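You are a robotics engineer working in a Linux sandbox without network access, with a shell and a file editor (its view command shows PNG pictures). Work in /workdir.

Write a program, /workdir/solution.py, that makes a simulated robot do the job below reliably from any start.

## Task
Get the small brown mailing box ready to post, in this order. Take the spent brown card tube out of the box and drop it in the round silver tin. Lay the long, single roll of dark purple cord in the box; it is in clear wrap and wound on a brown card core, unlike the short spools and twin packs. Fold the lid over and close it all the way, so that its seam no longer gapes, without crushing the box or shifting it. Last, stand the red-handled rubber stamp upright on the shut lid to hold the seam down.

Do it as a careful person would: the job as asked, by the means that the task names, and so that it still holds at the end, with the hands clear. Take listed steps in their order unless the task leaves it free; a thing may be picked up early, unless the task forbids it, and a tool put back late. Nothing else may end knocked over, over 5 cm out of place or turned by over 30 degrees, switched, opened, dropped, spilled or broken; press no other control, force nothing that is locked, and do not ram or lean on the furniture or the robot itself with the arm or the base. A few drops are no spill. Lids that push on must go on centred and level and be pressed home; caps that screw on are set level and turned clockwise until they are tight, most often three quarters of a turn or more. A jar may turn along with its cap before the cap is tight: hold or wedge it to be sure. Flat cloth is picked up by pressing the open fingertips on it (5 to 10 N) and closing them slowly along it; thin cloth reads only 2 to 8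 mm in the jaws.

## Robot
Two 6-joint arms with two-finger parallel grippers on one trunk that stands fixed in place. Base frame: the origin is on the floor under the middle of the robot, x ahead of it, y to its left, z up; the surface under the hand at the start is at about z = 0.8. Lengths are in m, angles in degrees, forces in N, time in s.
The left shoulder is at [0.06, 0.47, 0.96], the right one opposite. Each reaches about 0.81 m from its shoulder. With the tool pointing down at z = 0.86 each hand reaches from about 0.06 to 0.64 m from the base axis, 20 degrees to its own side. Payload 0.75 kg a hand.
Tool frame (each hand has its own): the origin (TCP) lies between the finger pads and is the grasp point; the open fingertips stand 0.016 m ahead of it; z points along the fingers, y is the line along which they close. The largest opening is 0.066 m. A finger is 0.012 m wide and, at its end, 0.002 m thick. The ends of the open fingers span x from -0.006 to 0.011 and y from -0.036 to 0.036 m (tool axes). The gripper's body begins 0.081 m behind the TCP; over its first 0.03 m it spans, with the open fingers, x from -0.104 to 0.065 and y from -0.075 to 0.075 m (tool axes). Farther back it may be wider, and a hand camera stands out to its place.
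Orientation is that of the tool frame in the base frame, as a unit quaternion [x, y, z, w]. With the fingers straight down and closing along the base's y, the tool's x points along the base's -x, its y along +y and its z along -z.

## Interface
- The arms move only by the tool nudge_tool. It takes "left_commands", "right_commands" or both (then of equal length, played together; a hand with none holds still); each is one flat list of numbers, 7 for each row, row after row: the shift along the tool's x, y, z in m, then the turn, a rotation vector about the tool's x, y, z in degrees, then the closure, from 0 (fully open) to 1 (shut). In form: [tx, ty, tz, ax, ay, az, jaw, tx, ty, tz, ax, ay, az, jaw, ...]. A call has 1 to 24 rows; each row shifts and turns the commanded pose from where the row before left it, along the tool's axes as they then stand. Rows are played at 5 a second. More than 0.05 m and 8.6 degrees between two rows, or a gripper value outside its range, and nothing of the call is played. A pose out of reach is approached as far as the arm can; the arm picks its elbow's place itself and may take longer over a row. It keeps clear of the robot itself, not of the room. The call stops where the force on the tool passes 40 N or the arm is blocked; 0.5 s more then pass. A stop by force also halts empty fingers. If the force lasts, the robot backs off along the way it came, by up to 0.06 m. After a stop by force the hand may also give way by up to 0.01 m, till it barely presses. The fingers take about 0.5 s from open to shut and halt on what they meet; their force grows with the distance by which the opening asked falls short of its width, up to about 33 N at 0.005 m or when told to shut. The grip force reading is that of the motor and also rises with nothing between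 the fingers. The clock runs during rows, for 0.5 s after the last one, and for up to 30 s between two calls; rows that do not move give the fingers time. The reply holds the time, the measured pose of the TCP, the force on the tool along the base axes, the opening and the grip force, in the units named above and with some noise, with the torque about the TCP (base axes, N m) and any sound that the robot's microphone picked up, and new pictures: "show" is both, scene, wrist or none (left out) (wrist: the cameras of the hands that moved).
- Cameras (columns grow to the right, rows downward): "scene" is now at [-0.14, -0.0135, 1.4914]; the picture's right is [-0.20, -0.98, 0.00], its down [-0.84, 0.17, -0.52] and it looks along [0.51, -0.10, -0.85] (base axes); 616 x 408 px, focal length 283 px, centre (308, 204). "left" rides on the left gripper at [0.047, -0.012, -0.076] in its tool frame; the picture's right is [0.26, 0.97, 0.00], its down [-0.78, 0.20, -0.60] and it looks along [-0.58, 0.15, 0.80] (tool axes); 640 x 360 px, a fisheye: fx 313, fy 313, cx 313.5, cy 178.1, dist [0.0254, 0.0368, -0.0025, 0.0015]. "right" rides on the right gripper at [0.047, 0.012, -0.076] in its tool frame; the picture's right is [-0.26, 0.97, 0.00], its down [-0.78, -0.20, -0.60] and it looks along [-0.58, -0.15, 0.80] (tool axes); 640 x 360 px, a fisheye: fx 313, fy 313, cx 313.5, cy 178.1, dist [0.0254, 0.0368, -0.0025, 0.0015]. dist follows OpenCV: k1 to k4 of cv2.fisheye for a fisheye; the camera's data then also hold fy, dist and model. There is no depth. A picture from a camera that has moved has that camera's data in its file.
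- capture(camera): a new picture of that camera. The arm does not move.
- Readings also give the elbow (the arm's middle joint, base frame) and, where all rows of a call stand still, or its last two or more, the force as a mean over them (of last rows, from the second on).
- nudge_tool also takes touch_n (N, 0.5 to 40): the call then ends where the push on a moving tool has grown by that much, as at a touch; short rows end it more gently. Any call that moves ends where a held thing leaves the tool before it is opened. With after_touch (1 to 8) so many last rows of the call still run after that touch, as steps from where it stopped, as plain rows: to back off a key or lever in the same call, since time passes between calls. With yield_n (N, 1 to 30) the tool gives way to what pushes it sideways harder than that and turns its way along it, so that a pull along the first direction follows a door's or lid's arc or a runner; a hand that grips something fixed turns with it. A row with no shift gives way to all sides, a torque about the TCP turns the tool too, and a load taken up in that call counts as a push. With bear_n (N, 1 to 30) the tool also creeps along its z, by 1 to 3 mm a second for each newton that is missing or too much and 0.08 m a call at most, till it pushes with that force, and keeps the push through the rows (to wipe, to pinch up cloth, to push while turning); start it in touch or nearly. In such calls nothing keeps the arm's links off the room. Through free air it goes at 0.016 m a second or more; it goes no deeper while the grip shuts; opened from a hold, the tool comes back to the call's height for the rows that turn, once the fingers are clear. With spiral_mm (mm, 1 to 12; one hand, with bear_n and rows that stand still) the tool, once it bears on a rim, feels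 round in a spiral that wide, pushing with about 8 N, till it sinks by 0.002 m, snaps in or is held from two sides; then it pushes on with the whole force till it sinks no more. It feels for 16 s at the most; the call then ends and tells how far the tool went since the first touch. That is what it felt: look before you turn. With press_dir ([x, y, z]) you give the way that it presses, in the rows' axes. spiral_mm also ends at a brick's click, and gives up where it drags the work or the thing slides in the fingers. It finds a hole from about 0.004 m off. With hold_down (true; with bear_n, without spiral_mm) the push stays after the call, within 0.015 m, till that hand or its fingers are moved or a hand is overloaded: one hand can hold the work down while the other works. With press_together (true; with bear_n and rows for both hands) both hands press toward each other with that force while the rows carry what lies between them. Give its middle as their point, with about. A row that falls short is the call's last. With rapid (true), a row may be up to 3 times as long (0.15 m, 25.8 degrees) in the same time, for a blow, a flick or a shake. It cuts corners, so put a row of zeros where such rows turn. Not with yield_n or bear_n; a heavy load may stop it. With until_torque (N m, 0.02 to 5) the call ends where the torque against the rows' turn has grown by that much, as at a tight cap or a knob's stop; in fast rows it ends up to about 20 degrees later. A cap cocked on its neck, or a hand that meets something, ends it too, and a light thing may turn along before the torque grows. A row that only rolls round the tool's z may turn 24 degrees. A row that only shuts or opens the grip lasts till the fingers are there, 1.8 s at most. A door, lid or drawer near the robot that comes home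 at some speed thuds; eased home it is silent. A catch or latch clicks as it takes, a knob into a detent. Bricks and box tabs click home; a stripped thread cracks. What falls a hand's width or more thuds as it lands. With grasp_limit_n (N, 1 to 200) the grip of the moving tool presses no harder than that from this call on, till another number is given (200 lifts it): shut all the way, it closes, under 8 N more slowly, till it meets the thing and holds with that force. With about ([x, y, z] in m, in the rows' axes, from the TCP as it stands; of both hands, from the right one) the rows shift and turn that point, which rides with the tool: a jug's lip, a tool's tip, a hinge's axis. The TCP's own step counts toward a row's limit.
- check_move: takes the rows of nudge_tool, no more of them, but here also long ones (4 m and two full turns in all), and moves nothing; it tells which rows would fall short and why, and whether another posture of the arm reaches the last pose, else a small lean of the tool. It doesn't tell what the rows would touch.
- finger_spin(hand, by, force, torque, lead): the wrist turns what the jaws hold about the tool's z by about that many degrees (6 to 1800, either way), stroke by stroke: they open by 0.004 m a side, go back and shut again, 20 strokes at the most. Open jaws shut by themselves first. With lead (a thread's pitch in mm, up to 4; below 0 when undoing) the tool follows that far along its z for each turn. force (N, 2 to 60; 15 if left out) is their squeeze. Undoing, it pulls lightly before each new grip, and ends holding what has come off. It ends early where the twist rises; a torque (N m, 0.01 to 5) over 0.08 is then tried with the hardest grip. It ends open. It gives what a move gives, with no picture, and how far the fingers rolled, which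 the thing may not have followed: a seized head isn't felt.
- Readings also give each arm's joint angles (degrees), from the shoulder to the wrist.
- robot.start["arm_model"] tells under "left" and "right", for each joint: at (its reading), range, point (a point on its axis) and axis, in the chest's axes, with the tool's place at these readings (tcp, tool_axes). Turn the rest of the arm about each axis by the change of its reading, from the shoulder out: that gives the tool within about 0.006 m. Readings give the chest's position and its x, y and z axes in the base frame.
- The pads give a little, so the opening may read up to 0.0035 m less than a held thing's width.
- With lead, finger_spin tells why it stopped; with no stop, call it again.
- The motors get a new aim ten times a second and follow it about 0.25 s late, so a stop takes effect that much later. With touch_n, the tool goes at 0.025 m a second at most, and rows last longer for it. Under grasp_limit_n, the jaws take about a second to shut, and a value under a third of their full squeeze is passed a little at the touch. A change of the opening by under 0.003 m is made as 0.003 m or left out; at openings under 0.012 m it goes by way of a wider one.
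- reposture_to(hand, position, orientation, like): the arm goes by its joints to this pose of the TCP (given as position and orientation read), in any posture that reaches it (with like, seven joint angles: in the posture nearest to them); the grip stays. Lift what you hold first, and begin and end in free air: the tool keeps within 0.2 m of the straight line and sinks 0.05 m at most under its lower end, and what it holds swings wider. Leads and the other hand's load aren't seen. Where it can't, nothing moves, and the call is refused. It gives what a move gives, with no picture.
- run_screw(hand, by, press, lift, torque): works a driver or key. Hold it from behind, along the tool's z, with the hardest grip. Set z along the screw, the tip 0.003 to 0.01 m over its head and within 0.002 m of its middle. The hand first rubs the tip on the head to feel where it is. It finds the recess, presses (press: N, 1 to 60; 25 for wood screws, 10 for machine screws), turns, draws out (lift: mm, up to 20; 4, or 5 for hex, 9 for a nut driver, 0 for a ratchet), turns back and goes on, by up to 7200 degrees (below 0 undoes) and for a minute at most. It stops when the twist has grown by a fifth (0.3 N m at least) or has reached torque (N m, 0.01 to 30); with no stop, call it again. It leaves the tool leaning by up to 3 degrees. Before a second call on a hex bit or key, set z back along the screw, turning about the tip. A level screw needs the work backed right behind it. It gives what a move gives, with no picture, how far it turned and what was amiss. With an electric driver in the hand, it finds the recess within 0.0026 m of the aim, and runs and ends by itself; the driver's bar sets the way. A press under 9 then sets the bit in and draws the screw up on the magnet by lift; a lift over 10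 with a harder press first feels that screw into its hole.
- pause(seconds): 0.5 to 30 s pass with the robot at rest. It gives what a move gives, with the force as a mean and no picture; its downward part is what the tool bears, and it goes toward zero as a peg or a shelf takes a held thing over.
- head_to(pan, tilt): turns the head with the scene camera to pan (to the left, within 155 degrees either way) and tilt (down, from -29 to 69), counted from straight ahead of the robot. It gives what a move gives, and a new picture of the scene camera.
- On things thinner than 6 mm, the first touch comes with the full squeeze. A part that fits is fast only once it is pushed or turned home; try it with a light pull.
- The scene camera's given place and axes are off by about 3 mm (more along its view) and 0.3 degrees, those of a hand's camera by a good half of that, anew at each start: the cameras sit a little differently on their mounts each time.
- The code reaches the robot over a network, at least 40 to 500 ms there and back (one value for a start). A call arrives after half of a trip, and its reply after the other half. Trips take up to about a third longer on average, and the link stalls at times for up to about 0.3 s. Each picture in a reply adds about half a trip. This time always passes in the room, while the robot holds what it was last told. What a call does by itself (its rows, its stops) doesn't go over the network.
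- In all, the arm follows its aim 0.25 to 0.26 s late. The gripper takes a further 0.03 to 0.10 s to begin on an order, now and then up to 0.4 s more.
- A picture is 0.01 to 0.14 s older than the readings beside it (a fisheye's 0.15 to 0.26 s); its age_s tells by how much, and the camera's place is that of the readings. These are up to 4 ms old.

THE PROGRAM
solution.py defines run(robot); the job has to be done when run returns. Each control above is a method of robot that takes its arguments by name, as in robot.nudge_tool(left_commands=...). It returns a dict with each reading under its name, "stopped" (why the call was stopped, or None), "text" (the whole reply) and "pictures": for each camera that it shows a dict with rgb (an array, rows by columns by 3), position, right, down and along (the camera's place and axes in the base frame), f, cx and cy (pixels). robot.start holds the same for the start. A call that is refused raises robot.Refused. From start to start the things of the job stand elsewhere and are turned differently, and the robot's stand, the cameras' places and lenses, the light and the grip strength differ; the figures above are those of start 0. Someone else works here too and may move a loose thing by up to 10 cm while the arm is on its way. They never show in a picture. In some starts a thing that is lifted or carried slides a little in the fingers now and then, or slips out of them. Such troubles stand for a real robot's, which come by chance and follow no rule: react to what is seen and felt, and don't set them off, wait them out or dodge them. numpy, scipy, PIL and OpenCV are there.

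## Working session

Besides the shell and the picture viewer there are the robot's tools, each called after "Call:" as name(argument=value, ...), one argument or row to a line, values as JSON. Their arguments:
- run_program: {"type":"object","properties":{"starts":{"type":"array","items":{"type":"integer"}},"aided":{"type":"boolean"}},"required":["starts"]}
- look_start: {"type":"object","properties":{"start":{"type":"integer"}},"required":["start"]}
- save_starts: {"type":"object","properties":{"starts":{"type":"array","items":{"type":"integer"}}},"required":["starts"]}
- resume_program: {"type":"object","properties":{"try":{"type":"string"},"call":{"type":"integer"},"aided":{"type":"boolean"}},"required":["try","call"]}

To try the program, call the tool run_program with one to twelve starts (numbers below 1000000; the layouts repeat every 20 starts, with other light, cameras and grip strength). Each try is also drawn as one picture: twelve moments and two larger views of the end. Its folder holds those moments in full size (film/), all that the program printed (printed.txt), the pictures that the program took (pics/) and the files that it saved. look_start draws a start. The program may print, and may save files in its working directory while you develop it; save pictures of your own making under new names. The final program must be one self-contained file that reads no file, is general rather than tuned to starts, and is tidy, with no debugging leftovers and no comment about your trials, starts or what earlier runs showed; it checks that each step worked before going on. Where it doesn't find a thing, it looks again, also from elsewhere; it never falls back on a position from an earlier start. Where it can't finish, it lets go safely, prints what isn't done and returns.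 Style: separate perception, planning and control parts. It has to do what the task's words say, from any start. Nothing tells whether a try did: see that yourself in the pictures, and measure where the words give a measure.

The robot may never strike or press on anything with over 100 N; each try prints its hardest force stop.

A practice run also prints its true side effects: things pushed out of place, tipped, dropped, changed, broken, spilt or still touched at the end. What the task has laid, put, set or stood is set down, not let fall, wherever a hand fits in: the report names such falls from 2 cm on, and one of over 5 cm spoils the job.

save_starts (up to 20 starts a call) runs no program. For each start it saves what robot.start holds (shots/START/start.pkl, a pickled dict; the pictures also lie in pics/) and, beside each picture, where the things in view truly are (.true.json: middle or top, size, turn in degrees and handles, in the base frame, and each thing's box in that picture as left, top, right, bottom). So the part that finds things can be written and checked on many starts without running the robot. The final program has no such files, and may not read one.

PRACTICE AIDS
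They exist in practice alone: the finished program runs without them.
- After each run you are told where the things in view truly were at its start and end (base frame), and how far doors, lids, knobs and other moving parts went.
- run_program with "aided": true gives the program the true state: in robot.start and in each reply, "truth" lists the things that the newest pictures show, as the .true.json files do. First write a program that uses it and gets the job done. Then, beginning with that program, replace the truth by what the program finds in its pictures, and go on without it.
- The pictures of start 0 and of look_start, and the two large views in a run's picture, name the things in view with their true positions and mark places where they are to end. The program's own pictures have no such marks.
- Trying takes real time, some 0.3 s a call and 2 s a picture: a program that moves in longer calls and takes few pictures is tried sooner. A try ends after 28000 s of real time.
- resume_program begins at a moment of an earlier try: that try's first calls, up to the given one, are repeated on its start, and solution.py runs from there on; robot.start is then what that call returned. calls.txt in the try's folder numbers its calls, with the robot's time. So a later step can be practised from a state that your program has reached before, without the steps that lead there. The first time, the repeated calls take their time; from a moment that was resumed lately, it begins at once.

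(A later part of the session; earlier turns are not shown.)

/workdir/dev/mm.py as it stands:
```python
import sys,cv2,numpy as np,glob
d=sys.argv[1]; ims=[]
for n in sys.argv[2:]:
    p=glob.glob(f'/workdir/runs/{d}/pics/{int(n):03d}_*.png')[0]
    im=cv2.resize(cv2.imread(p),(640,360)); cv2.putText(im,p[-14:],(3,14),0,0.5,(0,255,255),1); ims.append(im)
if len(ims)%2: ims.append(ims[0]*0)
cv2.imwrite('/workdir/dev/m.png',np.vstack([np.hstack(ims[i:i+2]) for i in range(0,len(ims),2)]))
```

```bash
cd /workdir; cat src/60_job.py
```

```text
# ======================================================================== the job

# How far the joints' offsets may be off: before any look, after one elsewhere, and after one close by.
UNKNOWN = np.array([1.2, 1.2, 1.5, 2.0, 2.0, 3.0])
ROUGH = np.array([0.4, 0.4, 0.4, 1.0, 1.0, 1.0])
FINE = np.array([0.15, 0.15, 0.15, 0.3, 0.3, 0.3])
SEEN = 0.5            # the least rating of a sighting that is believed
SHUT = 2.2            # the most that the lid's angle may measure when it is shut


class Unfinished(Exception):
    """The job can't go on."""


def in_tin(bench):
    spot = np.r_[bench[Tin].state[:2], TABLE + Tin.FLOOR]
    return Goal(spot, None, np.outer([0.005, 0.011, 0.017, 0.035], UP), TABLE + Tin.HEIGHT, Tin)


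def in_box(bench):
    """The hand goes in and out at a slant, to get under the flap of the open lid."""
    position, (ahead, across, _) = bench[Box].pose()[0], bench[Box].pose()[1].T
    return Goal(position + (Box.FLOOR + 0.002) * UP, np.outer([1, -1], across),
                np.outer(np.arange(-0.012, 0.007, 0.002), ahead), TABLE + Box.HEIGHT, Box, UP + 0.3 * ahead)


def on_lid(bench):
    spot = placed(bench[Box].opened(0).lid(), [0.069, 0, 0.001])
    return Goal(spot, UP[None], np.zeros((1, 3)), spot[2], Box)


def arrived(bench, thing, goal):
    """Whether the thing rests, pointing as it should, in or on the goal's landmark."""
    corners, axis = np.concatenate(thing.corners()), thing.pose()[1][:, 2]
    if goal.rim > goal.spot[2]:
        return bench[goal.landmark].inset(corners).min() > -0.006 and corners[:, 2].max() < goal.rim + 0.003
    return np.linalg.norm((thing.middle() - goal.spot)[:2]) < 0.02 and (goal.ways @ axis).max() > 0.98


class Job:
    def __init__(self, robot):
        self.robot, self.bench, self.calibrations = robot, Bench(), {}
        self.arms = [Arm(robot, side) for side in ("left", "right")]
        self.steps = [("drop the card tube in the tin", lambda: self.deliver(Tube, in_tin)),
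                      ("lay the roll of cord in the box", lambda: self.deliver(Roll, in_box)),
                      ("close the lid", self.shut_lid),
                      ("stand the stamp on the lid", lambda: self.deliver(Stamp, on_lid))]

    # ---------------------------------------------------------------- getting about

    def travel(self, arm, goal):
        for other in self.arms:
            if other is not arm and goal is not arm.home:
                self.park(other)
        points, room = hand_points(arm.width(), arm.load), Room(self.bench.blocks(type(arm.load)) + Bench.STOCK)
        for _ in range(3):
            if arm.follow(route(arm.kinematics, arm.pose(), goal, points, room, 0.015 if arm.load else 0.03)):
                return
        raise Unfinished(f"the {arm.side} arm is blocked")

    def park(self, arm):
        if arm.distance(arm.home) > 0.06:
            self.travel(arm, arm.home)

    def nearest_arm(self, point):
        """The arm that holds something or else the one nearest to the point, and easy axes for its tool there."""
        arm = min(self.arms, key=lambda arm: (not arm.load, np.linalg.norm(point - arm.kinematics.shoulder)))
        return arm, attitude(bearing(point - arm.kinematics.shoulder), 15)

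    # ---------------------------------------------------------------- looking

    def look_at(self, arm, point, tool, distance, spread):
        pose = viewpoint(arm, self.bench, point, tool, distance)
        if pose:
            self.travel(arm, pose)
            if not arm.load:
                arm.grip(arm.OPEN)
        return self.look(arm, spread)

    def look(self, arm, spread):
        """The hand's view; it also shows where the hand's load is now."""
        view = arm.look(spread)
        if arm.load:
            sighting = find_in_hand(view, arm.load)
            if sighting.rating > 0.35:
                arm.load = sighting.thing
            self.bench[type(arm.load)] = arm.placed_load()
        return view

    def overview(self, pan=0, tilt=52):
        return View(self.robot.head_to(pan=pan, tilt=tilt)["pictures"]["scene"])

    def further_views(self, near, small):
        """Views from the head, unless the thing is small, and from the hands over all of the bench."""
        for pan, tilt in () if small else ((0, 52), (25, 42), (-25, 42)):
            for arm in self.arms:
                self.park(arm)
            yield self.overview(pan, tilt)
        spots = [near, *cuboid((0.28, 0.44), np.arange(-0.4, 0.41, 0.16), [TABLE + 0.02])]
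        for spot in sorted(spots, key=lambda spot: np.linalg.norm(spot - near)):
            arm, tool = self.nearest_arm(spot)
            if not arm.load:
                yield self.look_at(arm, spot, attitude(heading(tool), -10), 0.28, FINE)

    def search(self, kind):
        """Put the thing on the bench wherever it seems to be, and yield each time, till no view is left."""
        near = self.bench[kind].middle() if kind in self.bench else np.r_[WORK_AREA.mean(0), TABLE]
        for view in self.further_views(near, kind is Tube):
            sighting = find(view, self.bench, kind, near, 1.0)
            if sighting.rating > SEEN:
                self.bench[kind] = sighting.thing
                yield
        raise Unfinished(f"the {kind.NAME} is nowhere to be seen")

    def survey(self):
        for arm in self.arms:
            self.park(arm)
        view, middle = self.overview(), np.r_[WORK_AREA.mean(0), TABLE]
        for kind in (Box, Tin, Stamp, Roll):
            sighting = find(view, self.bench, kind, middle, 1.0)
            if sighting.rating > SEEN:
                self.bench[kind] = sighting.thing
            else:
                next(self.search(kind))
        self.bench[Tube] = Tube(placed(self.bench[Box].pose(), UP * (Box.FLOOR + Tube.LENGTH / 2)))

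    def has_moved(self, kind):
        """Whether the head's camera finds the box or the tin in a new place; if so, the bench is updated."""
        before = self.bench[kind]
        sighting = find(self.overview(), self.bench, kind, before.middle(), 0.03)
        if sighting.rating < SEEN:
            next(self.search(kind))
        elif np.linalg.norm(sighting.thing.corners()[0] - before.corners()[0], axis=1).max() > 0.006:
            self.bench[kind] = before.at(*sighting.thing.pose())
        return self.bench[kind] is not before

    def calibrate(self, arm):
        """Look at the box from the hand and from the head, which gives the arm's offsets and the lid's angle."""
        hints = self.search(Box)
        for _ in range(6):
            point, across = self.bench[Box].middle() + 0.015 * UP, self.bench[Box].pose()[1][:, 1] * -arm.home[0][1]
            view = self.look_at(arm, point, attitude(bearing(across), 20), 0.28, UNKNOWN)
            if self.has_moved(Box) and np.linalg.norm((self.bench[Box].middle() - point)[:2]) > 0.02:
                continue
            sighting = align(view, self.bench, Box, 0.03, (-8, -4, 0, 4, 8))
            if sighting.rating > SEEN:
                self.bench[Box] = self.bench[Box].opened(sighting.thing.angle)
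                arm.offsets = self.calibrations[arm] = sighting.error
                return
            next(hints)
        raise Unfinished("the mailing box can't be made out")

    def still_there(self, arm, view, kind, tolerance):
        """Whether the hand's view shows the thing about where it was; if so, it corrects the arm's offsets."""
        sighting = align(view, self.bench, kind, 0.015)
        there = sighting.rating > SEEN and np.linalg.norm(view.tool(sighting.error)[0] - view.tool()[0]) < tolerance
        if there:
            arm.offsets = view.error = sighting.error
        return there

    def in_place(self, arm, view, kind):
        """Whether the box or the tin is where it was, as the hand's view or else the head shows it."""
        return self.still_there(arm, view, kind, 0.012) or not self.has_moved(kind)

    def inspect(self, arm, kind, tool):
        """Find a portable thing from close by."""
        hints = self.search(kind)
        while True:
            if arm not in self.calibrations:
                self.calibrate(arm)
            arm.offsets = self.calibrations[arm]
            point = self.bench[kind].middle()
            holder = self.bench.holder(point)
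            target = (point + self.bench[holder or kind].middle()) / 2
            view = self.look_at(arm, target, attitude(heading(tool), kind.LEAN), 0.23 if holder is Box else 0.19, ROUGH)
            if holder:
                self.in_place(arm, view, holder)
            view.spread = FINE / 3
            sighting = find(view, self.bench, kind, point, 0.13)
            if sighting.rating > SEEN:
                self.bench[kind] = read_label(view, sighting.thing) if kind is Roll else sighting.thing
                return
            next(hints)
            arm, tool = self.nearest_arm(self.bench[kind].middle())

    # ---------------------------------------------------------------- handling

    def hover(self, arm, kind, pose, opening, tolerance):
        """Go short of the pose and look at the thing from there; returns whether it is still in its place."""
        if arm not in self.calibrations:
            self.calibrate(arm)
        arm.offsets = self.calibrations[arm]
        arm.grip(opening)
        self.travel(arm, backed(pose, HOVER))
        arm.settle(backed(pose, HOVER), 0.004)
        return self.still_there(arm, self.look(arm, ROUGH), kind, tolerance)

    def pick(self, arm, kind, grasp, misses):
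        """Take the thing; returns the width at which the fingers met it, or None if they didn't get it.

        After two misses, it needn't show up in the last look.
        """
        thing = self.bench[kind]
        if not self.hover(arm, kind, grasp, self.bench.opening(thing), 0.008 + 0.003 * misses) and misses < 2:
            return None
        if self.close_in(arm, grasp, thing):
            arm.grip(0, thing.SQUEEZE)
            if arm.holds(thing):
                arm.load, width = in_hand(arm.pose(), thing), arm.width()
                arm.rise(0.025)
                arm.offsets = self.calibrations[arm]
                return width
            arm.grip(self.bench.opening(thing))
        arm.go(backed(grasp, HOVER))
        return None

    def nudge(self, kind):
        """Push the thing into the open with a fingertip; returns whether a hand could get there."""
        plan = plan_nudge(self.arms, self.bench, self.bench[kind])
        if not plan:
            return False
        arm, pose, shift = plan
        self.hover(arm, kind, pose, 0, 0.01)
        if arm.settle(backed(pose, 0.022)) and arm.go(moved(pose, 0.008 * UP), 0.004, free=False):
            arm.bear_down(0.002, 2)
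            arm.push(shift + max(pose[0][2] - arm.pose()[0][2], 0) * UP)
        arm.rise(HOVER, -pose[1][:, 2])
        self.bench[kind] = self.bench[kind].at(*moved(self.bench[kind].pose(), shift / 2))
        return True

    def tip_over(self, arm):
        """Set the roll down in the open, and brush the fin of its wrap down with the tip of an open finger."""
        if not self.put_aside(arm):
            return
        arm.grip(arm.OPEN)
        room, points, tool = Room(self.bench.blocks(Roll) + Bench.STOCK), hand_points(arm.OPEN), arm.pose()[1]
        start = np.r_[arm.pose()[0][:2], TABLE + 2.3 * Roll.RADIUS - lowest_tip(tool, arm.OPEN)], tool
        stroke = max(np.outer([0.08, -0.08], unit(tool[:, 1] * [1, 1, 0])),
                     key=lambda stroke: room.clearance(moved(start, stroke), points) - 0.01 * stroke[0])
        if room.clearance(moved(start, stroke), points) > 0.005 and arm.settle(start):
            arm.push(stroke)
        arm.rise(HOVER)
        self.bench[Roll] = self.bench[Roll].at(*moved(self.bench[Roll].pose(), stroke / 2))

    def close_in(self, arm, grasp, thing):
        """Bring the open fingers to the grasp; where that is low over the floor, they go down to touch it."""
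        if not arm.settle(backed(grasp, HOVER / 2 + 0.005)):
            return False
        floor = float(self.bench.floor(thing.middle(), type(thing)))
        low = grasp[0][2] + lowest_tip(grasp[1], arm.width()) < floor + 0.012
        if low and (floor == TABLE or isinstance(thing, Roll)):
            return arm.go(moved(grasp, 0.008 * UP)) and arm.feel_floor(floor)
        return arm.settle(grasp)

    def put(self, arm, goal_on, tool):
        """Set the load down at the goal and let go of it; returns whether that could be done."""
        kind = type(arm.load)
        for _ in range(5):
            goal, room = goal_on(self.bench), Room(self.bench.blocks(kind))
            _, release = plan_release(arm, room, arm.load, goal, arm.span(), tool)
            if not release:
                return False
            if kind is Roll:
                self.turn_load(arm, room, release[1])
            self.travel(arm, over_rim(release, arm.load, goal))
            view, tool = self.look(arm, ROUGH), release[1]
            if goal.landmark and not self.in_place(arm, view, goal.landmark):
                continue
            _, release = plan_release(arm, room, arm.load, goal, arm.span(), tool)
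            if release and degrees_between(tool, release[1]) < 12 and self.lower(arm, release, goal):
                self.leave(arm, goal.rim - goal.spot[2] + 0.04, goal.exit)
                return True
        return False

    def leave(self, arm, height, way):
        """Let go of the load, and take the hand away from it."""
        self.bench[type(arm.load)] = arm.placed_load()
        arm.let_go()
        arm.rise(height, way)

    def set_down(self, arm):
        """Set the load down on whatever is right under it."""
        point = arm.placed_load().middle()
        for depth in np.arange(point[2] - self.bench.floor(point, type(arm.load)), 0, -0.06):
            arm.bear_down(depth, 3)
        self.leave(arm, HOVER, -arm.pose()[1][:, 2])

    def turn_load(self, arm, room, tool):
        """Turn a long load on the spot if there is room, so that it passes over the box's wall end on."""
        turned = arm.pose()[0], tool
        if (degrees_between(arm.pose()[1], tool) > 30 and arm.kinematics.strain(turned) < 12
                and not room.risk([turned], hand_points(arm.width(), arm.load), 0.015)):
            self.travel(arm, turned)

    def lower(self, arm, release, goal):
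        """Bring the load down to the release; if it meets something on the way, go back up."""
        hover = over_rim(release, arm.load, goal)
        done = arm.settle(hover, 0.005) and arm.settle(moved(hover, -0.012 * goal.exit))
        if goal.rim > goal.spot[2]:
            done = done and arm.go(release, 0.005, free=False)
        elif done:
            arm.bear_down(arm.pose()[0][2] - release[0][2] + 0.008, 3)
        if done and (arm.pose()[0][2] - release[0][2] < 0.015 or not goal.landmark):
            return True
        arm.go(hover)
        return False

    def put_aside(self, arm):
        """Set the load down on a bare spot of the bench; returns False if it had to be set down where it was."""
        thing = arm.placed_load()
        ways = np.array([sign * axes[:, 2] for _, axes in thing.STANCES for sign in (1, -1)])
        tilts = abs(ways[:, 2] - thing.axes[2, 2])
        for spot in itertools.islice(free_spots(self.bench, type(thing), thing.middle()), 4):
            if self.put(arm, lambda bench: on_bench(spot, ways[tilts < tilts.min() + 0.01]), arm.pose()[1]):
                return True
        self.set_down(arm)
        return False

    def note_slip(self, arm):
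        """Expect the load on whatever is under the hand, and take the hand away; returns how far the load fell."""
        kind, point = type(arm.load), arm.placed_load().middle()
        height, axes = kind.STANCES[0]
        self.bench[kind], arm.load = kind(np.r_[point[:2], self.bench.floor(point, kind) + height], axes), None
        arm.rise(0.05)
        return point[2] - self.bench[kind].middle()[2]

    # ---------------------------------------------------------------- the steps

    def deliver(self, kind, goal_on):
        """Bring a thing to its goal, from wherever it is or gets to, till a look shows it set down there."""
        room = Room(self.bench.blocks(kind))
        holds = plan_holds(self.arms, self.bench, room, self.bench[kind])
        plan = plan_transfer(holds, room, self.bench[kind], goal_on(self.bench))
        arm, tool = (plan.arm, plan.grasp[1]) if plan.arm else self.nearest_arm(self.bench[kind].middle())
        misses, fallen, upside_down = 0, False, False
        for tries in range(16):
            if tries and not arrived(self.bench, self.bench[kind], goal_on(self.bench)):
                for container in (Box, Tin):
                    self.has_moved(container)
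            self.inspect(arm, kind, tool)
            thing, goal = self.bench[kind], goal_on(self.bench)
            there = arrived(self.bench, thing, goal)
            if there and (not fallen and (thing.flat or upside_down) or tries > 9):
                return
            plan = (plan_lift if there else plan_move)(self.arms, self.bench, thing, goal)
            if not plan.arm or misses > 2:
                if not self.nudge(kind) and not there:
                    break
                misses, upside_down = 0, False
                continue
            arm, tool = plan.arm, plan.grasp[1]
            try:
                width = self.pick(arm, kind, plan.grasp, misses)
                if not width:
                    misses += 1
                    continue
                upside_down = not thing.flat and width > Roll.ON_EDGE
                misses, fallen, tool = 0, False, plan.release[1]
                if not (thing.flat or upside_down):
                    self.tip_over(arm)
                elif there:
                    self.set_down(arm)
                elif not self.put(arm, goal_on if plan.goal is goal else lambda bench: plan.goal, tool):
                    self.put_aside(arm)
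            except Slipped:
                fallen, upside_down = self.note_slip(arm) > 0.02 and kind is not Tube, False
        raise Unfinished(f"the {kind.NAME} would not get to its place")

    def shut_lid(self):
        """Fold the lid over with a fingertip and press it home, till a look shows it shut."""
        for force in (4, 6, 8):
            arm, stroke = plan_fold(self.arms, self.bench)
            if not arm:
                raise Unfinished("no hand can get at the lid")
            arm.grip(0, 5)
            self.travel(arm, stroke[0])
            if arm.follow(stroke, free=False):
                arm.bear_down(0.006, force)
            self.bench[Box] = self.bench[Box].opened(0)
            arm.rise(0.04)
            self.calibrate(arm)
            from_head = find(self.overview(), self.bench, Box, self.bench[Box].middle(), 0.01).thing
            if (self.bench[Box].angle + from_head.angle) / 2 < SHUT:
                return
        raise Unfinished("the lid would not shut")

    def do(self):
        self.survey()
        while self.steps:
            self.steps[0][1]()
            self.steps.pop(0)

    def withdraw(self):
        """Leave both hands empty and clear of the things."""
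        for arm in self.arms:
            try:
                if arm.load:
                    self.put_aside(arm)
            except Slipped:
                self.note_slip(arm)
            except Unfinished:
                self.set_down(arm)
        for arm in self.arms:
            self.park(arm)


def run(robot):
    job = Job(robot)
    for stage in (job.do, job.withdraw):
        try:
            stage()
        except (Unfinished, Slipped, robot.Refused) as trouble:
            print(f"Stopped: {trouble}.")
    print("Not done: " + "; ".join(name for name, _ in job.steps) + "." if job.steps else "The box is ready to post.")
```

```bash
cd /workdir; python3 dev/mm.py 040_start198 43 53 54 58 65 66; cat dev/n6.py; cat dev/bx.py
```

```text
from v import *
import glob,re
def h(tr):
    t=np.radians(tr['tilt']); return (tr['foot_top_z'][1]-tr['foot_top_z'][0]-0.108*abs(np.cos(t)))/abs(np.sin(t))
for pre in sys.argv[1:]:
  for d in sorted(glob.glob(f'/workdir/runs/{pre}_start*')):
    r=d.split('/')[-1]; log=getlog(r); txt=open(d+'/out.txt').read(); out=[]; last=None
    for i,s in enumerate(log):
        for x in s.get('truth',[]):
            if x['name']=='wrapped purple cone':
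                k=(tuple(x['centre']),x['tilt'])
                if last is None or np.linalg.norm(np.subtract(k[0],last[0]))>0.003: out.append('%d:(%d %d %d) t%d h%d'%(i,*np.round(np.array(x['centre'])*1e3),x['tilt'],h(x)*1e3)); last=k
    print(r[3:],re.findall(r'pick \w+ Roll.*=> (\S+)',txt),''.join(re.findall(r'read_label.*=> Roll(.)',txt)),' | '.join(out[1:6]))
    i=int(re.search(r'^ *(\d+) pick \w+ Roll.*=> 0',txt,re.M).group(1)); print('      ',[round(s['left_width']*1e4) for s in log[i-1:i+9]])
from v import *
for r in sys.argv[1:]:
    log=getlog(r); last=None; out=[]
    for i,s in enumerate(log):
        for t in s.get('truth',[]):
            if t['name']=='kraft mailing box':
                c=np.r_[np.array(t['centre'])*1e3,t['yaw']]
                if last is None or abs(c-last).max()>1.5: out.append('%d:%s'%(i,c.round().astype(int).tolist())); last=c
    print(r,' '.join(out))
```

```bash
cd /workdir; cat src/50_control.py
```

```text
# ======================================================================== control


class Slipped(Exception):
    """The load has left the fingers."""


class Arm:
    """One arm, moved by the true pose of its tool; load is what it holds, in the tool frame.

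    Each joint has to be led by its PLAY in the way that it moves; sag is what it falls short by
    beyond that, and offsets are what the pictures show its reading to be off by.
    """

    PLAY = np.array([0.15, 0.4, 0.48, 0.22, 0.25, 0.2])
    OPEN = 0.066

    def __init__(self, robot, side):
        self.robot, self.side, self.reply, self.load = robot, side, robot.start, None
        self.kinematics = Kinematics(robot.start, side)
        self.offsets, self.sag, self.way = np.zeros(6), np.zeros(6), np.zeros(6)
        self.aim = self.kinematics.joints(self.reading())
        self.jaw = float(np.clip(1 - self.width() / self.OPEN, 0, 1))
        self.home = np.array([0.22, np.copysign(0.45, self.kinematics.shoulder[1]), 1.05]), attitude(0)

    def width(self):
        return self.reply[f"{self.side}_width"]

    def reading(self):
        return (np.array(self.reply[f"{self.side}_position"]),
                Rotation.from_quat(self.reply[f"{self.side}_orientation"]).as_matrix())

    def joints(self):
        return self.kinematics.joints(self.reading()) + self.offsets

    def pose(self):
        return self.kinematics.pose(self.joints())

    def placed_load(self):
        """The load in the base frame."""
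        return self.load.at(*chained(self.pose(), self.load.pose()))

    def holds(self, thing):
        return thing.WIDTHS[0] < self.width() < thing.WIDTHS[1]

    def lead(self, pose):
        """How far the aim has to be ahead of the joints; the shoulder's load and friction grow with the reach."""
        reach = np.linalg.norm((backed(pose, self.kinematics.hand)[0] - self.kinematics.shoulder)[:2])
        return self.sag + self.PLAY * self.way + np.eye(6)[1] * (0.9 - reach * (3.2 - 1.6 * self.way[1]))

    def play(self, rows, **options):
        """Play one call; returns whether it ran to its end."""
        commands = {f"{self.side}_commands": np.ravel([[*row, self.jaw] for row in rows]).astype(float).tolist()}
        self.reply = self.robot.nudge_tool(**commands, **{"show": "none", **options})
        stopped = self.reply["stopped"]
        if stopped or "bear_n" in options:      # the robot has shifted the aim itself
            self.aim, self.sag = self.kinematics.joints(self.reading()), np.zeros(6)
        if "bear_n" in options and not stopped:
            self.way = np.clip((self.kinematics.joints(moved(self.pose(), -0.005 * UP)) - self.joints()) / 0.15, -1, 1)
            self.aim = self.aim + self.lead(self.pose())
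        if self.load and stopped:
            self.reply = self.robot.pause(seconds=1.0)
        if self.load and not self.holds(self.load):
            raise Slipped
        return not stopped

    def wait(self, rows=1, **options):
        return self.play(np.zeros((rows, 6)), **options)

    def follow(self, poses, free=True):
        """Go through the poses, a row each; returns whether nothing stopped it.

        At the end of a move through free air the arm learns its sag.
        """
        joints, aim, rows = self.joints(), self.kinematics.pose(self.aim), []
        for pose in poses:
            goal = self.kinematics.joints(pose)
            self.way = np.clip(self.way + (goal - joints) / 0.15, -1, 1)
            joints, self.aim = goal, goal - self.offsets + self.lead(pose)
            for position, axes in between(aim, self.kinematics.pose(self.aim), 0.049, 8.4):
                rows.append([*(position - aim[0]) @ aim[1], *rotation_vector(aim[1].T @ axes)])
                aim = position, axes
        if not all(self.play(rows[first:first + 24]) for first in range(0, len(rows), 24)):
            return False
        if free:
            self.sag = np.clip(self.sag + 0.7 * (joints - self.joints()), -2, 2)
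        return True

    def go(self, pose, step=0.008, free=True):
        return self.follow(between(self.pose(), pose, step, 4), free)

    def distance(self, pose):
        return np.linalg.norm(self.pose()[0] - pose[0])

    def settle(self, pose, tolerance=0.002):
        """Go to the pose, and make up for what the soft joints fall short by; give up if something is in the way."""
        sag = self.sag
        for _ in range(3):
            if self.distance(pose) < tolerance:
                break
            if not self.go(pose, 0.006) or self.distance(pose) > 0.009:
                self.sag = sag
                return False
        return True

    def feel_floor(self, floor):
        """Sink till a fingertip touches the floor, and correct the offsets by that; returns whether it did."""
        def gap():
            return self.pose()[0][2] + lowest_tip(self.pose()[1], self.width()) - floor

        self.bear_down(gap() + 0.012, 3)
        if gap() > 0.011:
            return False
        self.offsets = self.offsets + self.kinematics.joints(moved(self.pose(), -gap() * UP)) - self.joints()
        return True

    def rise(self, height, way=UP):
        return self.follow(self.kinematics.sweep(self.pose(), moved(self.pose(), height * way), 0.008))

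    def bear_down(self, depth, force):
        """Sink by feel, by the depth and a little more at most, and press with the force."""
        self.wait(min(int(depth / 0.0032) + 4, 24), bear_n=force, press_dir=(-self.pose()[1][2]).tolist())

    def push(self, shift):
        """Move slowly by the shift, with a fingertip against something."""
        self.go(moved(self.pose(), shift), 0.003, free=False)

    def grip(self, width, force=15.0):
        jaw = float(np.clip(1 - width / self.OPEN, 0, 1))
        if jaw != self.jaw:
            self.jaw = jaw
            self.wait(2, grasp_limit_n=force)

    def span(self):
        """How wide the load may be between the fingers once it rests."""
        return max(self.width(), self.load.WIDTH)

    def let_go(self):
        width, self.load = self.span() + self.load.SLACK, None
        self.grip(width)

    def look(self, spread):
        """The view of the hand's camera, in which the joints' offsets may be off by the spread."""
        self.wait(show="wrist")
        picture = self.reply["pictures"][self.side]
        view = HandView(picture, self.kinematics, self.reading(), self.offsets, self.width())
        view.spread = spread
        return view
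```

```bash
cd /workdir; cat src/40_plan.py
```

```text
# ======================================================================== planning

HOVER = 0.04          # how far back from a grasp the hand takes its last look
HEADROOM = 0.026      # how far over a rim a load hangs before it is lowered
TIP = np.array([0.003, 0.0, 0.018])
EYE, GAZE = np.array([0.047, 0.0, -0.076]), np.array([-0.434, 0.0, 0.901])
BODY = np.concatenate([edge_points(cuboid((-0.028, 0.028), (-0.075, 0.075), (-0.111, -0.081)), 9),
                       edge_points(cuboid((-0.104, 0), (-0.028, 0.028), (-0.111, -0.081)), 6),
                       edge_points(cuboid((0.028, 0.065), (-0.034, 0.034), (-0.111, -0.07)), 4),
                       lathe([(0.045, -z) for z in np.arange(0.12, 0.26, 0.02)], 12)])

# The attitudes of the tool that are tried, and what each costs for leaning oddly.
ANGLES = cuboid(range(-180, 180, 15), range(-54, 67, 8), range(-24, 25, 8))
ATTITUDES = np.array([attitude(*angles) for angles in ANGLES])
ODDNESS = abs(ANGLES[:, 1] - 18) / 16 + abs(ANGLES[:, 2]) / 7

# Where a thing is to go: the spot under its middle, the ways that its z may point (None for any),
# the shifts from there at which it may be let go, the rim to pass over, the thing that the spot is in or on,
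# and the way out from there for each metre of height.
Goal = namedtuple("Goal", "spot ways shifts rim landmark exit", defaults=(UP,))
Transfer = namedtuple("Transfer", "cost arm grasp release goal")


class Kinematics:
    """An arm as waist, shoulder, elbow and a wrist whose three axes meet."""

    FLANGE = np.array([[0.0, 0.0, 1.0], [0.0, 1.0, 0.0], [-1.0, 0.0, 0.0]])
    LOW, HIGH = np.array([-150, -150, 28, -120, 12, -160]), np.array([150, -14, 150, 120, 118, 160])

    def __init__(self, start, side):
        model = start["arm_model"][side]
        shoulder, elbow, wrist = np.array(model["point"])[[1, 3, 5]]
        self.shoulder = shoulder + start["chest position"]
        self.upper, self.fore = np.linalg.norm(elbow - shoulder), np.linalg.norm(wrist - elbow)
        self.hand = np.linalg.norm(model["tcp"] - wrist)

    def joints(self, pose):
        """The joint angles for a pose, or for arrays of positions and axes."""
        a, b = self.upper, self.fore
        x, y, z = (pose[0] - self.hand * pose[1][..., 2] - self.shoulder).T
        far = np.sqrt(x * x + y * y + z * z).clip(0.05, a + b - 0.001)
        waist = np.arctan2(y, x)
        rise = np.arctan2(z, np.hypot(x, y)) + np.arccos((a * a + far * far - b * b) / (2 * a * far))
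        bend = np.arccos((far * far - a * a - b * b) / (2 * a * b))
        fore = Rotation.from_euler("ZY", np.transpose([waist, bend - rise])).inv().as_matrix()
        wrist = np.moveaxis(fore @ pose[1] @ self.FLANGE.T, (-2, -1), (0, 1))
        return np.degrees([waist, -rise, bend, np.arctan2(wrist[1, 0], -wrist[2, 0]),
                           np.arccos(wrist[0, 0].clip(-1, 1)), np.arctan2(wrist[0, 1], wrist[0, 2])]).T

    def pose(self, joints):
        upper = turn("ZY", joints[:2])
        fore = upper @ rotation([0, joints[2], 0])
        axes = fore @ turn("XYX", joints[3:]) @ self.FLANGE
        return self.shoulder + self.upper * upper[:, 0] + self.fore * fore[:, 0] + self.hand * axes[:, 2], axes

    def strain(self, *poses):
        """What the worst of the poses costs for a twisted wrist and for joints near the end of their range."""
        joints = np.array([self.joints(pose) for pose in poses])
        room = np.minimum(joints - self.LOW, self.HIGH - joints).min(-1)
        cost = 0.7 * (12 - room).clip(0) + abs(joints[..., 3]) / 40 + abs(joints[..., 5]) / 45
        return np.where(room < 0, np.inf, cost).max(0)

    def lifted(self, pose, heights):
        """The pose raised by each of the heights, as far as the joints' ranges allow."""
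        joints = self.joints((pose[0] + np.outer(heights, UP), np.array([pose[1]] * len(heights))))
        joints = joints.clip(np.minimum(self.LOW, joints[0]), np.maximum(self.HIGH, joints[0]))
        return [self.pose(row) for row in joints]

    def sweep(self, start, end, step):
        """Poses on the way that the joints take from start to end, each kept in its range."""
        first, last = self.joints(start), self.joints(end).clip(self.LOW, self.HIGH)
        count = max(len(between(start, end, step, 500 * step)), int(abs(last - first).max() / (500 * step)))
        return [self.pose(joints) for joints in np.linspace(first, last, count + 1)[1:]]


def hand_points(width, load=None):
    """Points all over the hand and over its load, in the tool frame."""
    blocks = load.blocks() if load else []
    return np.concatenate([*finger_points(width), BODY] + [edge_points(block_corners(block), 5) for block in blocks])


class Room:
    """How far each place over the bench is from the nearest of some blocks, up to FAR."""

    CELL, UNIT, FAR = 0.002, 0.0002, 0.035
    CORNER, LAST = np.array([0.1, -0.64, TABLE - 0.01]), np.array([290, 640, 135])

    def __init__(self, blocks):
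        self.gaps = np.full(self.LAST + 1, self.FAR / self.UNIT, np.uint8)
        for block in blocks:
            ((position, axes), low, high), corners = block, block_corners(block)
            span = tuple(map(slice, self.cells(corners.min(0) - self.FAR), self.cells(corners.max(0) + self.FAR) + 1))
            lines = [first + self.CELL * cells for first, cells in zip(self.CORNER - position, np.ogrid[span])]
            squares = 0
            for axis, least, most in zip(axes.T, low, high):
                along = sum(np.float32(line * share) for line, share in zip(lines, axis) if abs(share) > 1e-4)
                squares = squares + np.maximum(least - along, along - most).clip(0) ** 2
            self.gaps[span] = np.minimum(self.gaps[span], np.sqrt(squares) / self.UNIT)

    def cells(self, points):
        return np.rint((points - self.CORNER) / self.CELL).astype(int).clip(0, self.LAST)

    def clearance(self, pose, points):
        """The least distance of the tool's points from the blocks."""
        return self.gaps[tuple(self.cells(placed(pose, points)).T)].min() * self.UNIT

    def risk(self, poses, points, margin=0.011):
        """What it costs that the tool comes nearer to the blocks than the margin."""
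        gap = np.inf
        for pose in poses:
            gap = min(gap, self.clearance(pose, points))
            if gap < 0.001:
                return np.inf
        return 16 * max(0, 1 - gap / margin) ** 1.5


def ranked(costs, surcharge, bound, count=1):
    """The cheapest options under the bound as (total cost, index); the slow surcharge is asked sparingly."""
    best = []
    for index in np.argsort(costs):
        if costs[index] >= (best[-1][0] if len(best) == count else bound):
            break
        total = costs[index] + surcharge(index)
        if total < bound:
            best = sorted(best + [(total, index)])[:count]
    return best


def route(kinematics, start, goal, points, room, step, margin=0.025):
    """The way to the goal that rises no more than it takes to keep the margin, as far as that can be kept."""
    ends = [(pose[0], room.clearance(pose, points) - 0.003) for pose in (start, goal)]

    def shortfall(pose):
        wanted = min(margin, *(gap + 0.3 * np.linalg.norm(pose[0] - position) for position, gap in ends))
        return max(0, wanted - room.clearance(pose, points))

    way = [start] + kinematics.sweep(start, goal, 0.006)
    if any(map(shortfall, way)):
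        lifts = np.arange(0, 0.24, 0.006)
        columns = [kinematics.lifted(pose, lifts) for pose in way]
        costs = np.array([[shortfall(pose) for pose in column] for column in columns]) * 5000 + 25 * lifts + 1
        way = [columns[station][level] for station, level in cheapest_profile(costs)]
    return thinned(way + [goal], step, 7)


def cheapest_profile(costs):
    """The cells (station, level) of the cheapest walk through all stations that begins and ends on level 0."""
    levels = np.arange(costs.shape[1])
    totals, entries = np.where(levels == 0, 0.0, np.inf), []
    for column in costs:
        sums = np.cumsum(column)
        options = totals[:, None] + abs(sums - sums[:, None]) + column[np.minimum.outer(levels, levels)]
        totals = options.min(0)
        entries.append(options.argmin(0))
    cells, level = [], 0
    for station in reversed(range(len(costs))):
        entry = entries[station][level]
        cells += [(station, passed) for passed in np.linspace(level, entry, abs(entry - level) + 1, dtype=int)]
        level = entry
    return cells[::-1]


def viewpoint(arm, bench, point, tool, distance):
    """A pose, with axes near the given ones, whose camera looks at the point from that far; or None."""
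    tools = np.concatenate([[tool], ATTITUDES[(ANGLES[:, 2] == 0) & (ANGLES[:, 1] > -20)]])
    positions = point - tools @ (EYE + distance * GAZE)
    turns = np.degrees(Rotation.from_matrix(tools @ tool.T).magnitude())
    flatness = np.degrees(np.arccos(-(tools @ GAZE)[:, 2]))
    costs = arm.kinematics.strain((positions, tools)) + turns / 10 + (flatness - 46).clip(0) / 4
    points, room = hand_points(arm.OPEN, arm.load), Room(bench.blocks(type(arm.load)))
    screens = bench[Box].blocks() if Box in bench else []

    def surcharge(index):
        pose = positions[index], tools[index]
        return room.risk([pose], points, 0.03) + 15 * screened(placed(pose, EYE), point[None], screens)[0]

    return next(((positions[index], tools[index]) for _, index in ranked(costs, surcharge, 50)), None)


def heading(tool):
    """The yaw of the tool's attitude."""
    return bearing(-tool[:, 0])


def lowest_tip(tools, width):
    """How far the lower fingertip is above the TCP."""
    return (tools[..., 2, :] @ cuboid((-0.002, 0.007), (-width / 2, width / 2), [0.017]).T).min(-1)


def backed(pose, distance):
    return moved(pose, -distance * pose[1][..., 2])


def in_hand(grasp, thing):
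    """The thing in the tool frame, as the closing fingers will centre and turn it."""
    position, axes = chained(inverse(grasp), thing.pose())
    handle = placed((position, axes), thing.handle()) * [1, 0, 1]
    axes = swing(axes[:, 2], unit(axes[:, 2] * [1, 0, 1])) @ axes
    return thing.at(handle - axes @ thing.handle(), axes)


def plan_grasps(arm, bench, room, thing, count):
    """The cheapest poses in which to close the fingers on the thing, as (cost, pose)."""
    axis, handle = thing.pose()[1][:, 2], placed(thing.pose(), thing.handle())
    tools = turn("Z", [bearing(axis) * (abs(axis[2]) < 0.9)]) @ ATTITUDES
    square = abs(tools[:, :, 1] @ axis) < np.sin(np.radians(thing.SKEW))
    tools, oddness = (np.repeat(values[square], len(thing.GRIPS), 0) for values in (tools, ODDNESS))
    along, beside, short = np.resize(thing.GRIPS, (len(tools), 3)).T[..., None]
    poses = handle + along * axis + beside * tools[:, :, 1] - short * tools[:, :, 2], tools
    costs = (oddness + (250 * abs(along) + 550 * abs(beside) + 250 * short).ravel()
             + arm.kinematics.strain(poses, backed(poses, HOVER), moved(poses, 0.05 * UP)))
    opening = bench.opening(thing)
    costs[poses[0][:, 2] + lowest_tip(tools, opening) < bench.floor(handle, type(thing)) + 0.001] = np.inf
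    points, between_tips = hand_points(opening), cuboid((-0.002, 0.007), np.arange(-0.5, 0.5, 0.04) * opening, [0.017])

    def surcharge(index):
        pose = poses[0][index], tools[index]
        if room.clearance(pose, between_tips) < 0.001:
            return np.inf
        return room.risk([pose, backed(pose, HOVER / 2), backed(pose, HOVER), moved(pose, 0.03 * UP)], points)

    return [(cost, (poses[0][index], tools[index])) for cost, index in ranked(costs, surcharge, 30, count)]


def over_rim(release, load, goal):
    """The pose over the release in which the load hangs clear of the goal's rim."""
    bottom = placed(release, np.concatenate(load.corners()))[:, 2].min()
    return moved(release, goal.exit * (goal.rim + HEADROOM - bottom))


def plan_release(arm, room, load, goal, width, near=None):
    """The cheapest pose, if possible with axes near the given ones, in which to let go of the load."""
    tools, costs = ATTITUDES, ODDNESS
    if near is not None:
        tools = np.concatenate([[near], tools])
        costs = np.r_[0, costs] / 2 + np.degrees(Rotation.from_matrix(tools @ near.T).magnitude()) / 5
    if goal.ways is not None:
        axes = tools @ load.pose()[1][:, 2]
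        wanted = goal.ways[(axes @ goal.ways.T).argmax(1)]
        close = (axes * wanted).sum(1) > np.cos(np.radians(10))
        tools, costs = (swing(axes, wanted) @ tools)[close], costs[close]
    bottoms = np.minimum((tools[:, 2] @ np.concatenate(load.corners()).T).min(1), lowest_tip(tools, width) - 0.001)
    outline = tools[:, :2] @ np.concatenate([block_corners(block) for block in load.blocks()]).T
    positions = goal.spot - np.c_[(outline.min(2) + outline.max(2)) / 2, bottoms]
    positions = np.concatenate([positions + shift for shift in goal.shifts])
    tools = np.concatenate([tools] * len(goal.shifts))
    rise = goal.exit * (goal.rim + HEADROOM - goal.spot[2])
    costs = (np.concatenate([costs + shift @ shift / 0.012 ** 2 for shift in goal.shifts])
             + arm.kinematics.strain((positions, tools), (positions + rise, tools)))
    points = hand_points(width + load.SLACK)

    def surcharge(index):
        return room.risk([(positions[index] + rise * share, tools[index]) for share in (0, 0.3, 0.6, 1)], points)

    return next(((cost, (positions[index], tools[index])) for cost, index in ranked(costs, surcharge, 30)),
                (np.inf, None))


def plan_holds(arms, bench, room, thing):
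    """The cheapest grasps of all arms, as (cost, arm, pose)."""
    holds = [(cost, arm, grasp) for arm in arms for cost, grasp in plan_grasps(arm, bench, room, thing, 60)]
    return sorted(holds, key=lambda hold: hold[0])


def plan_transfer(holds, room, thing, goal):
    """The cheapest way to take the thing to the goal by one of the holds."""
    best = Transfer(np.inf, None, None, None, goal)
    for cost, arm, grasp in holds:
        if cost < best.cost:
            extra, release = plan_release(arm, room, in_hand(grasp, thing), goal, thing.WIDTH)
            if cost + extra < best.cost:
                best = Transfer(cost + extra, arm, grasp, release, goal)
    return best


def free_spots(bench, kind, near):
    """Bare spots on the bench, apart from each other, the nearest to a point first."""
    spots = np.insert(grid(0.3, 0.02) + [0.3, near[1]], 2, TABLE, axis=1)
    taken = np.concatenate([edge_points(corners, 8) for thing in bench.others(kind) for corners in thing.corners()])
    chosen = []
    for spot in sorted(spots[abs(spots[:, 0] - 0.34) < 0.09], key=lambda spot: np.linalg.norm(spot - near)):
        if (all(np.linalg.norm(spot - other) > 0.09 for other in chosen)
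                and np.linalg.norm((taken - spot)[:, :2], axis=1).min() > 0.07):
            chosen.append(spot)
            yield spot


def on_bench(spot, ways):
    return Goal(spot, ways, np.zeros((1, 3)), TABLE, None)


def plan_lift(arms, bench, thing, goal):
    """The transfer that only lifts a thing that lies at its goal, so that it can be set down again."""
    holds = plan_holds(arms, bench, Room(bench.blocks(type(thing))), thing)
    cost, arm, grasp = holds[0] if holds else (np.inf, None, None)
    return Transfer(cost, arm, grasp, grasp, goal)


def plan_move(arms, bench, thing, goal):
    """The transfer to the goal or, if that is awkward, to a stop on the bench from which it is easier."""
    room = Room(bench.blocks(type(thing)))
    holds = plan_holds(arms, bench, room, thing)
    best = plan_transfer(holds, room, thing, goal)
    bound = best.cost - 6
    for spot in itertools.islice(free_spots(bench, type(thing), thing.middle()), 4):
        for height, axes in thing.stops():
            if holds and bound > max(12, holds[0][0] + 2):
                first = plan_transfer(holds, room, thing, on_bench(spot, axes[None, :, 2]))
                if first.cost < bound:
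                    stopped = thing.at(spot + height * UP, axes)
                    onward = plan_transfer(plan_holds(arms, bench, room, stopped), room, stopped, goal)
                    if onward.cost < bound:
                        best, bound = first, max(first.cost, onward.cost)
    return best


def likely_pushes(bench, thing):
    """Spots behind the thing, each with the shift of a fingertip that takes it into the open; the best first."""
    balls, pushes = thing.balls(), []
    handy = bench[Box].middle()[0] + 0.02 if bench[Box].inset(balls).min() > 0 else 0.36
    tightest = min(bench.wall_gaps(balls).min(), thing.BALL) - 0.003

    def openness(points):
        gaps = bench.wall_gaps(points).clip(0, 0.035) - 0.1 * abs(points[..., 0] - handy)
        return np.mean(gaps.mean(-1) + gaps.max(-1))

    for way in lathe([(1, 0)], 24):
        tips = balls.mean(0) - np.outer(np.arange(0.004, 0.08, 0.001), way)
        spans = np.linalg.norm((balls - tips[:, None])[..., :2], axis=2) - thing.BALL
        tips[:, 2] = balls[spans.argmin(1), 2] + 0.4 * thing.BALL
        last = np.argmax((spans.min(1) > 0.02) | (bench.wall_gaps(tips) < 0.0025))
        leeway = spans[last].min()
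        stages = balls + np.multiply.outer([0.008, 0.018, 0.028], way)[:, None]
        if bench.wall_gaps(stages).min() > tightest:
            gain = openness(stages) - openness(balls)
            pushes.append((gain * max(leeway + 0.005, 0.0001), tips[last], way * (leeway + 0.028)))
    return [push[1:] for push in sorted(pushes, key=lambda push: -push[0])[:6]]


def plan_nudge(arms, bench, thing):
    """An arm, the pose in which its shut fingertips stand behind the thing, and their shift; or None."""
    room, points, options = Room(bench.blocks(type(thing))), hand_points(0), []
    points = points[points[:, 2] < 0.005]
    for rank, (tip, shift) in enumerate(likely_pushes(bench, thing)):
        poses = tip - ATTITUDES @ TIP, ATTITUDES

        def surcharge(index):
            pose = poses[0][index] + 0.003 * unit(shift), ATTITUDES[index]      # the fingers may brush the wall
            return room.risk([pose, backed(pose, HOVER / 2), backed(pose, HOVER), moved(pose, shift)], points)

        for arm in arms:
            costs = (3 * rank + ODDNESS / 2 + 3 * abs(ATTITUDES[:, :, 0] @ unit(shift))
                     + arm.kinematics.strain(poses, backed(poses, HOVER)))
            options += [(cost, (arm, (poses[0][index], ATTITUDES[index]), shift))
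                        for cost, index in ranked(costs, surcharge, 40)]
    return min(options, key=lambda option: option[0], default=(0, None))[1]


def plan_fold(arms, bench):
    """An arm, and the poses in which its shut fingertips push the lid over and ease it home."""
    box = bench[Box]
    angles = np.r_[np.arange(box.angle + 20, 12, -5), np.arange(10, -1, -0.6)]
    radii = np.interp(angles, (0, 90), (0.0855, 0.088))      # the fingertip rolls on the lid
    tips = np.array([placed(box.opened(angle).lid(), [radius, 0, 0.001]) for angle, radius in zip(angles, radii)])
    level = ANGLES[:, 2] == 0
    tools, points = ATTITUDES[level], hand_points(0)
    points = points[points[:, 2] < -0.035]
    stages = [(tip, Room(bench.blocks(Box) + box.opened(min(angle, box.angle)).blocks()))
              for tip, angle in zip(tips[::3], angles[::3])]

    def surcharge(index):
        tool = tools[index]
        return max(room.risk([(tip - tool @ TIP, tool)], points, 0.015) for tip, room in stages)

    options = []
    for arm in arms:
        costs = ODDNESS[level] + arm.kinematics.strain(*((tip - tools @ TIP, tools) for tip, _ in stages))
        options += [(cost, arm, tools[index]) for cost, index in ranked(costs, surcharge, 30)]
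    if not options:
        return None, []
    _, arm, tool = min(options, key=lambda option: option[0])
    return arm, [(tip - tool @ TIP, tool) for tip in tips]
```

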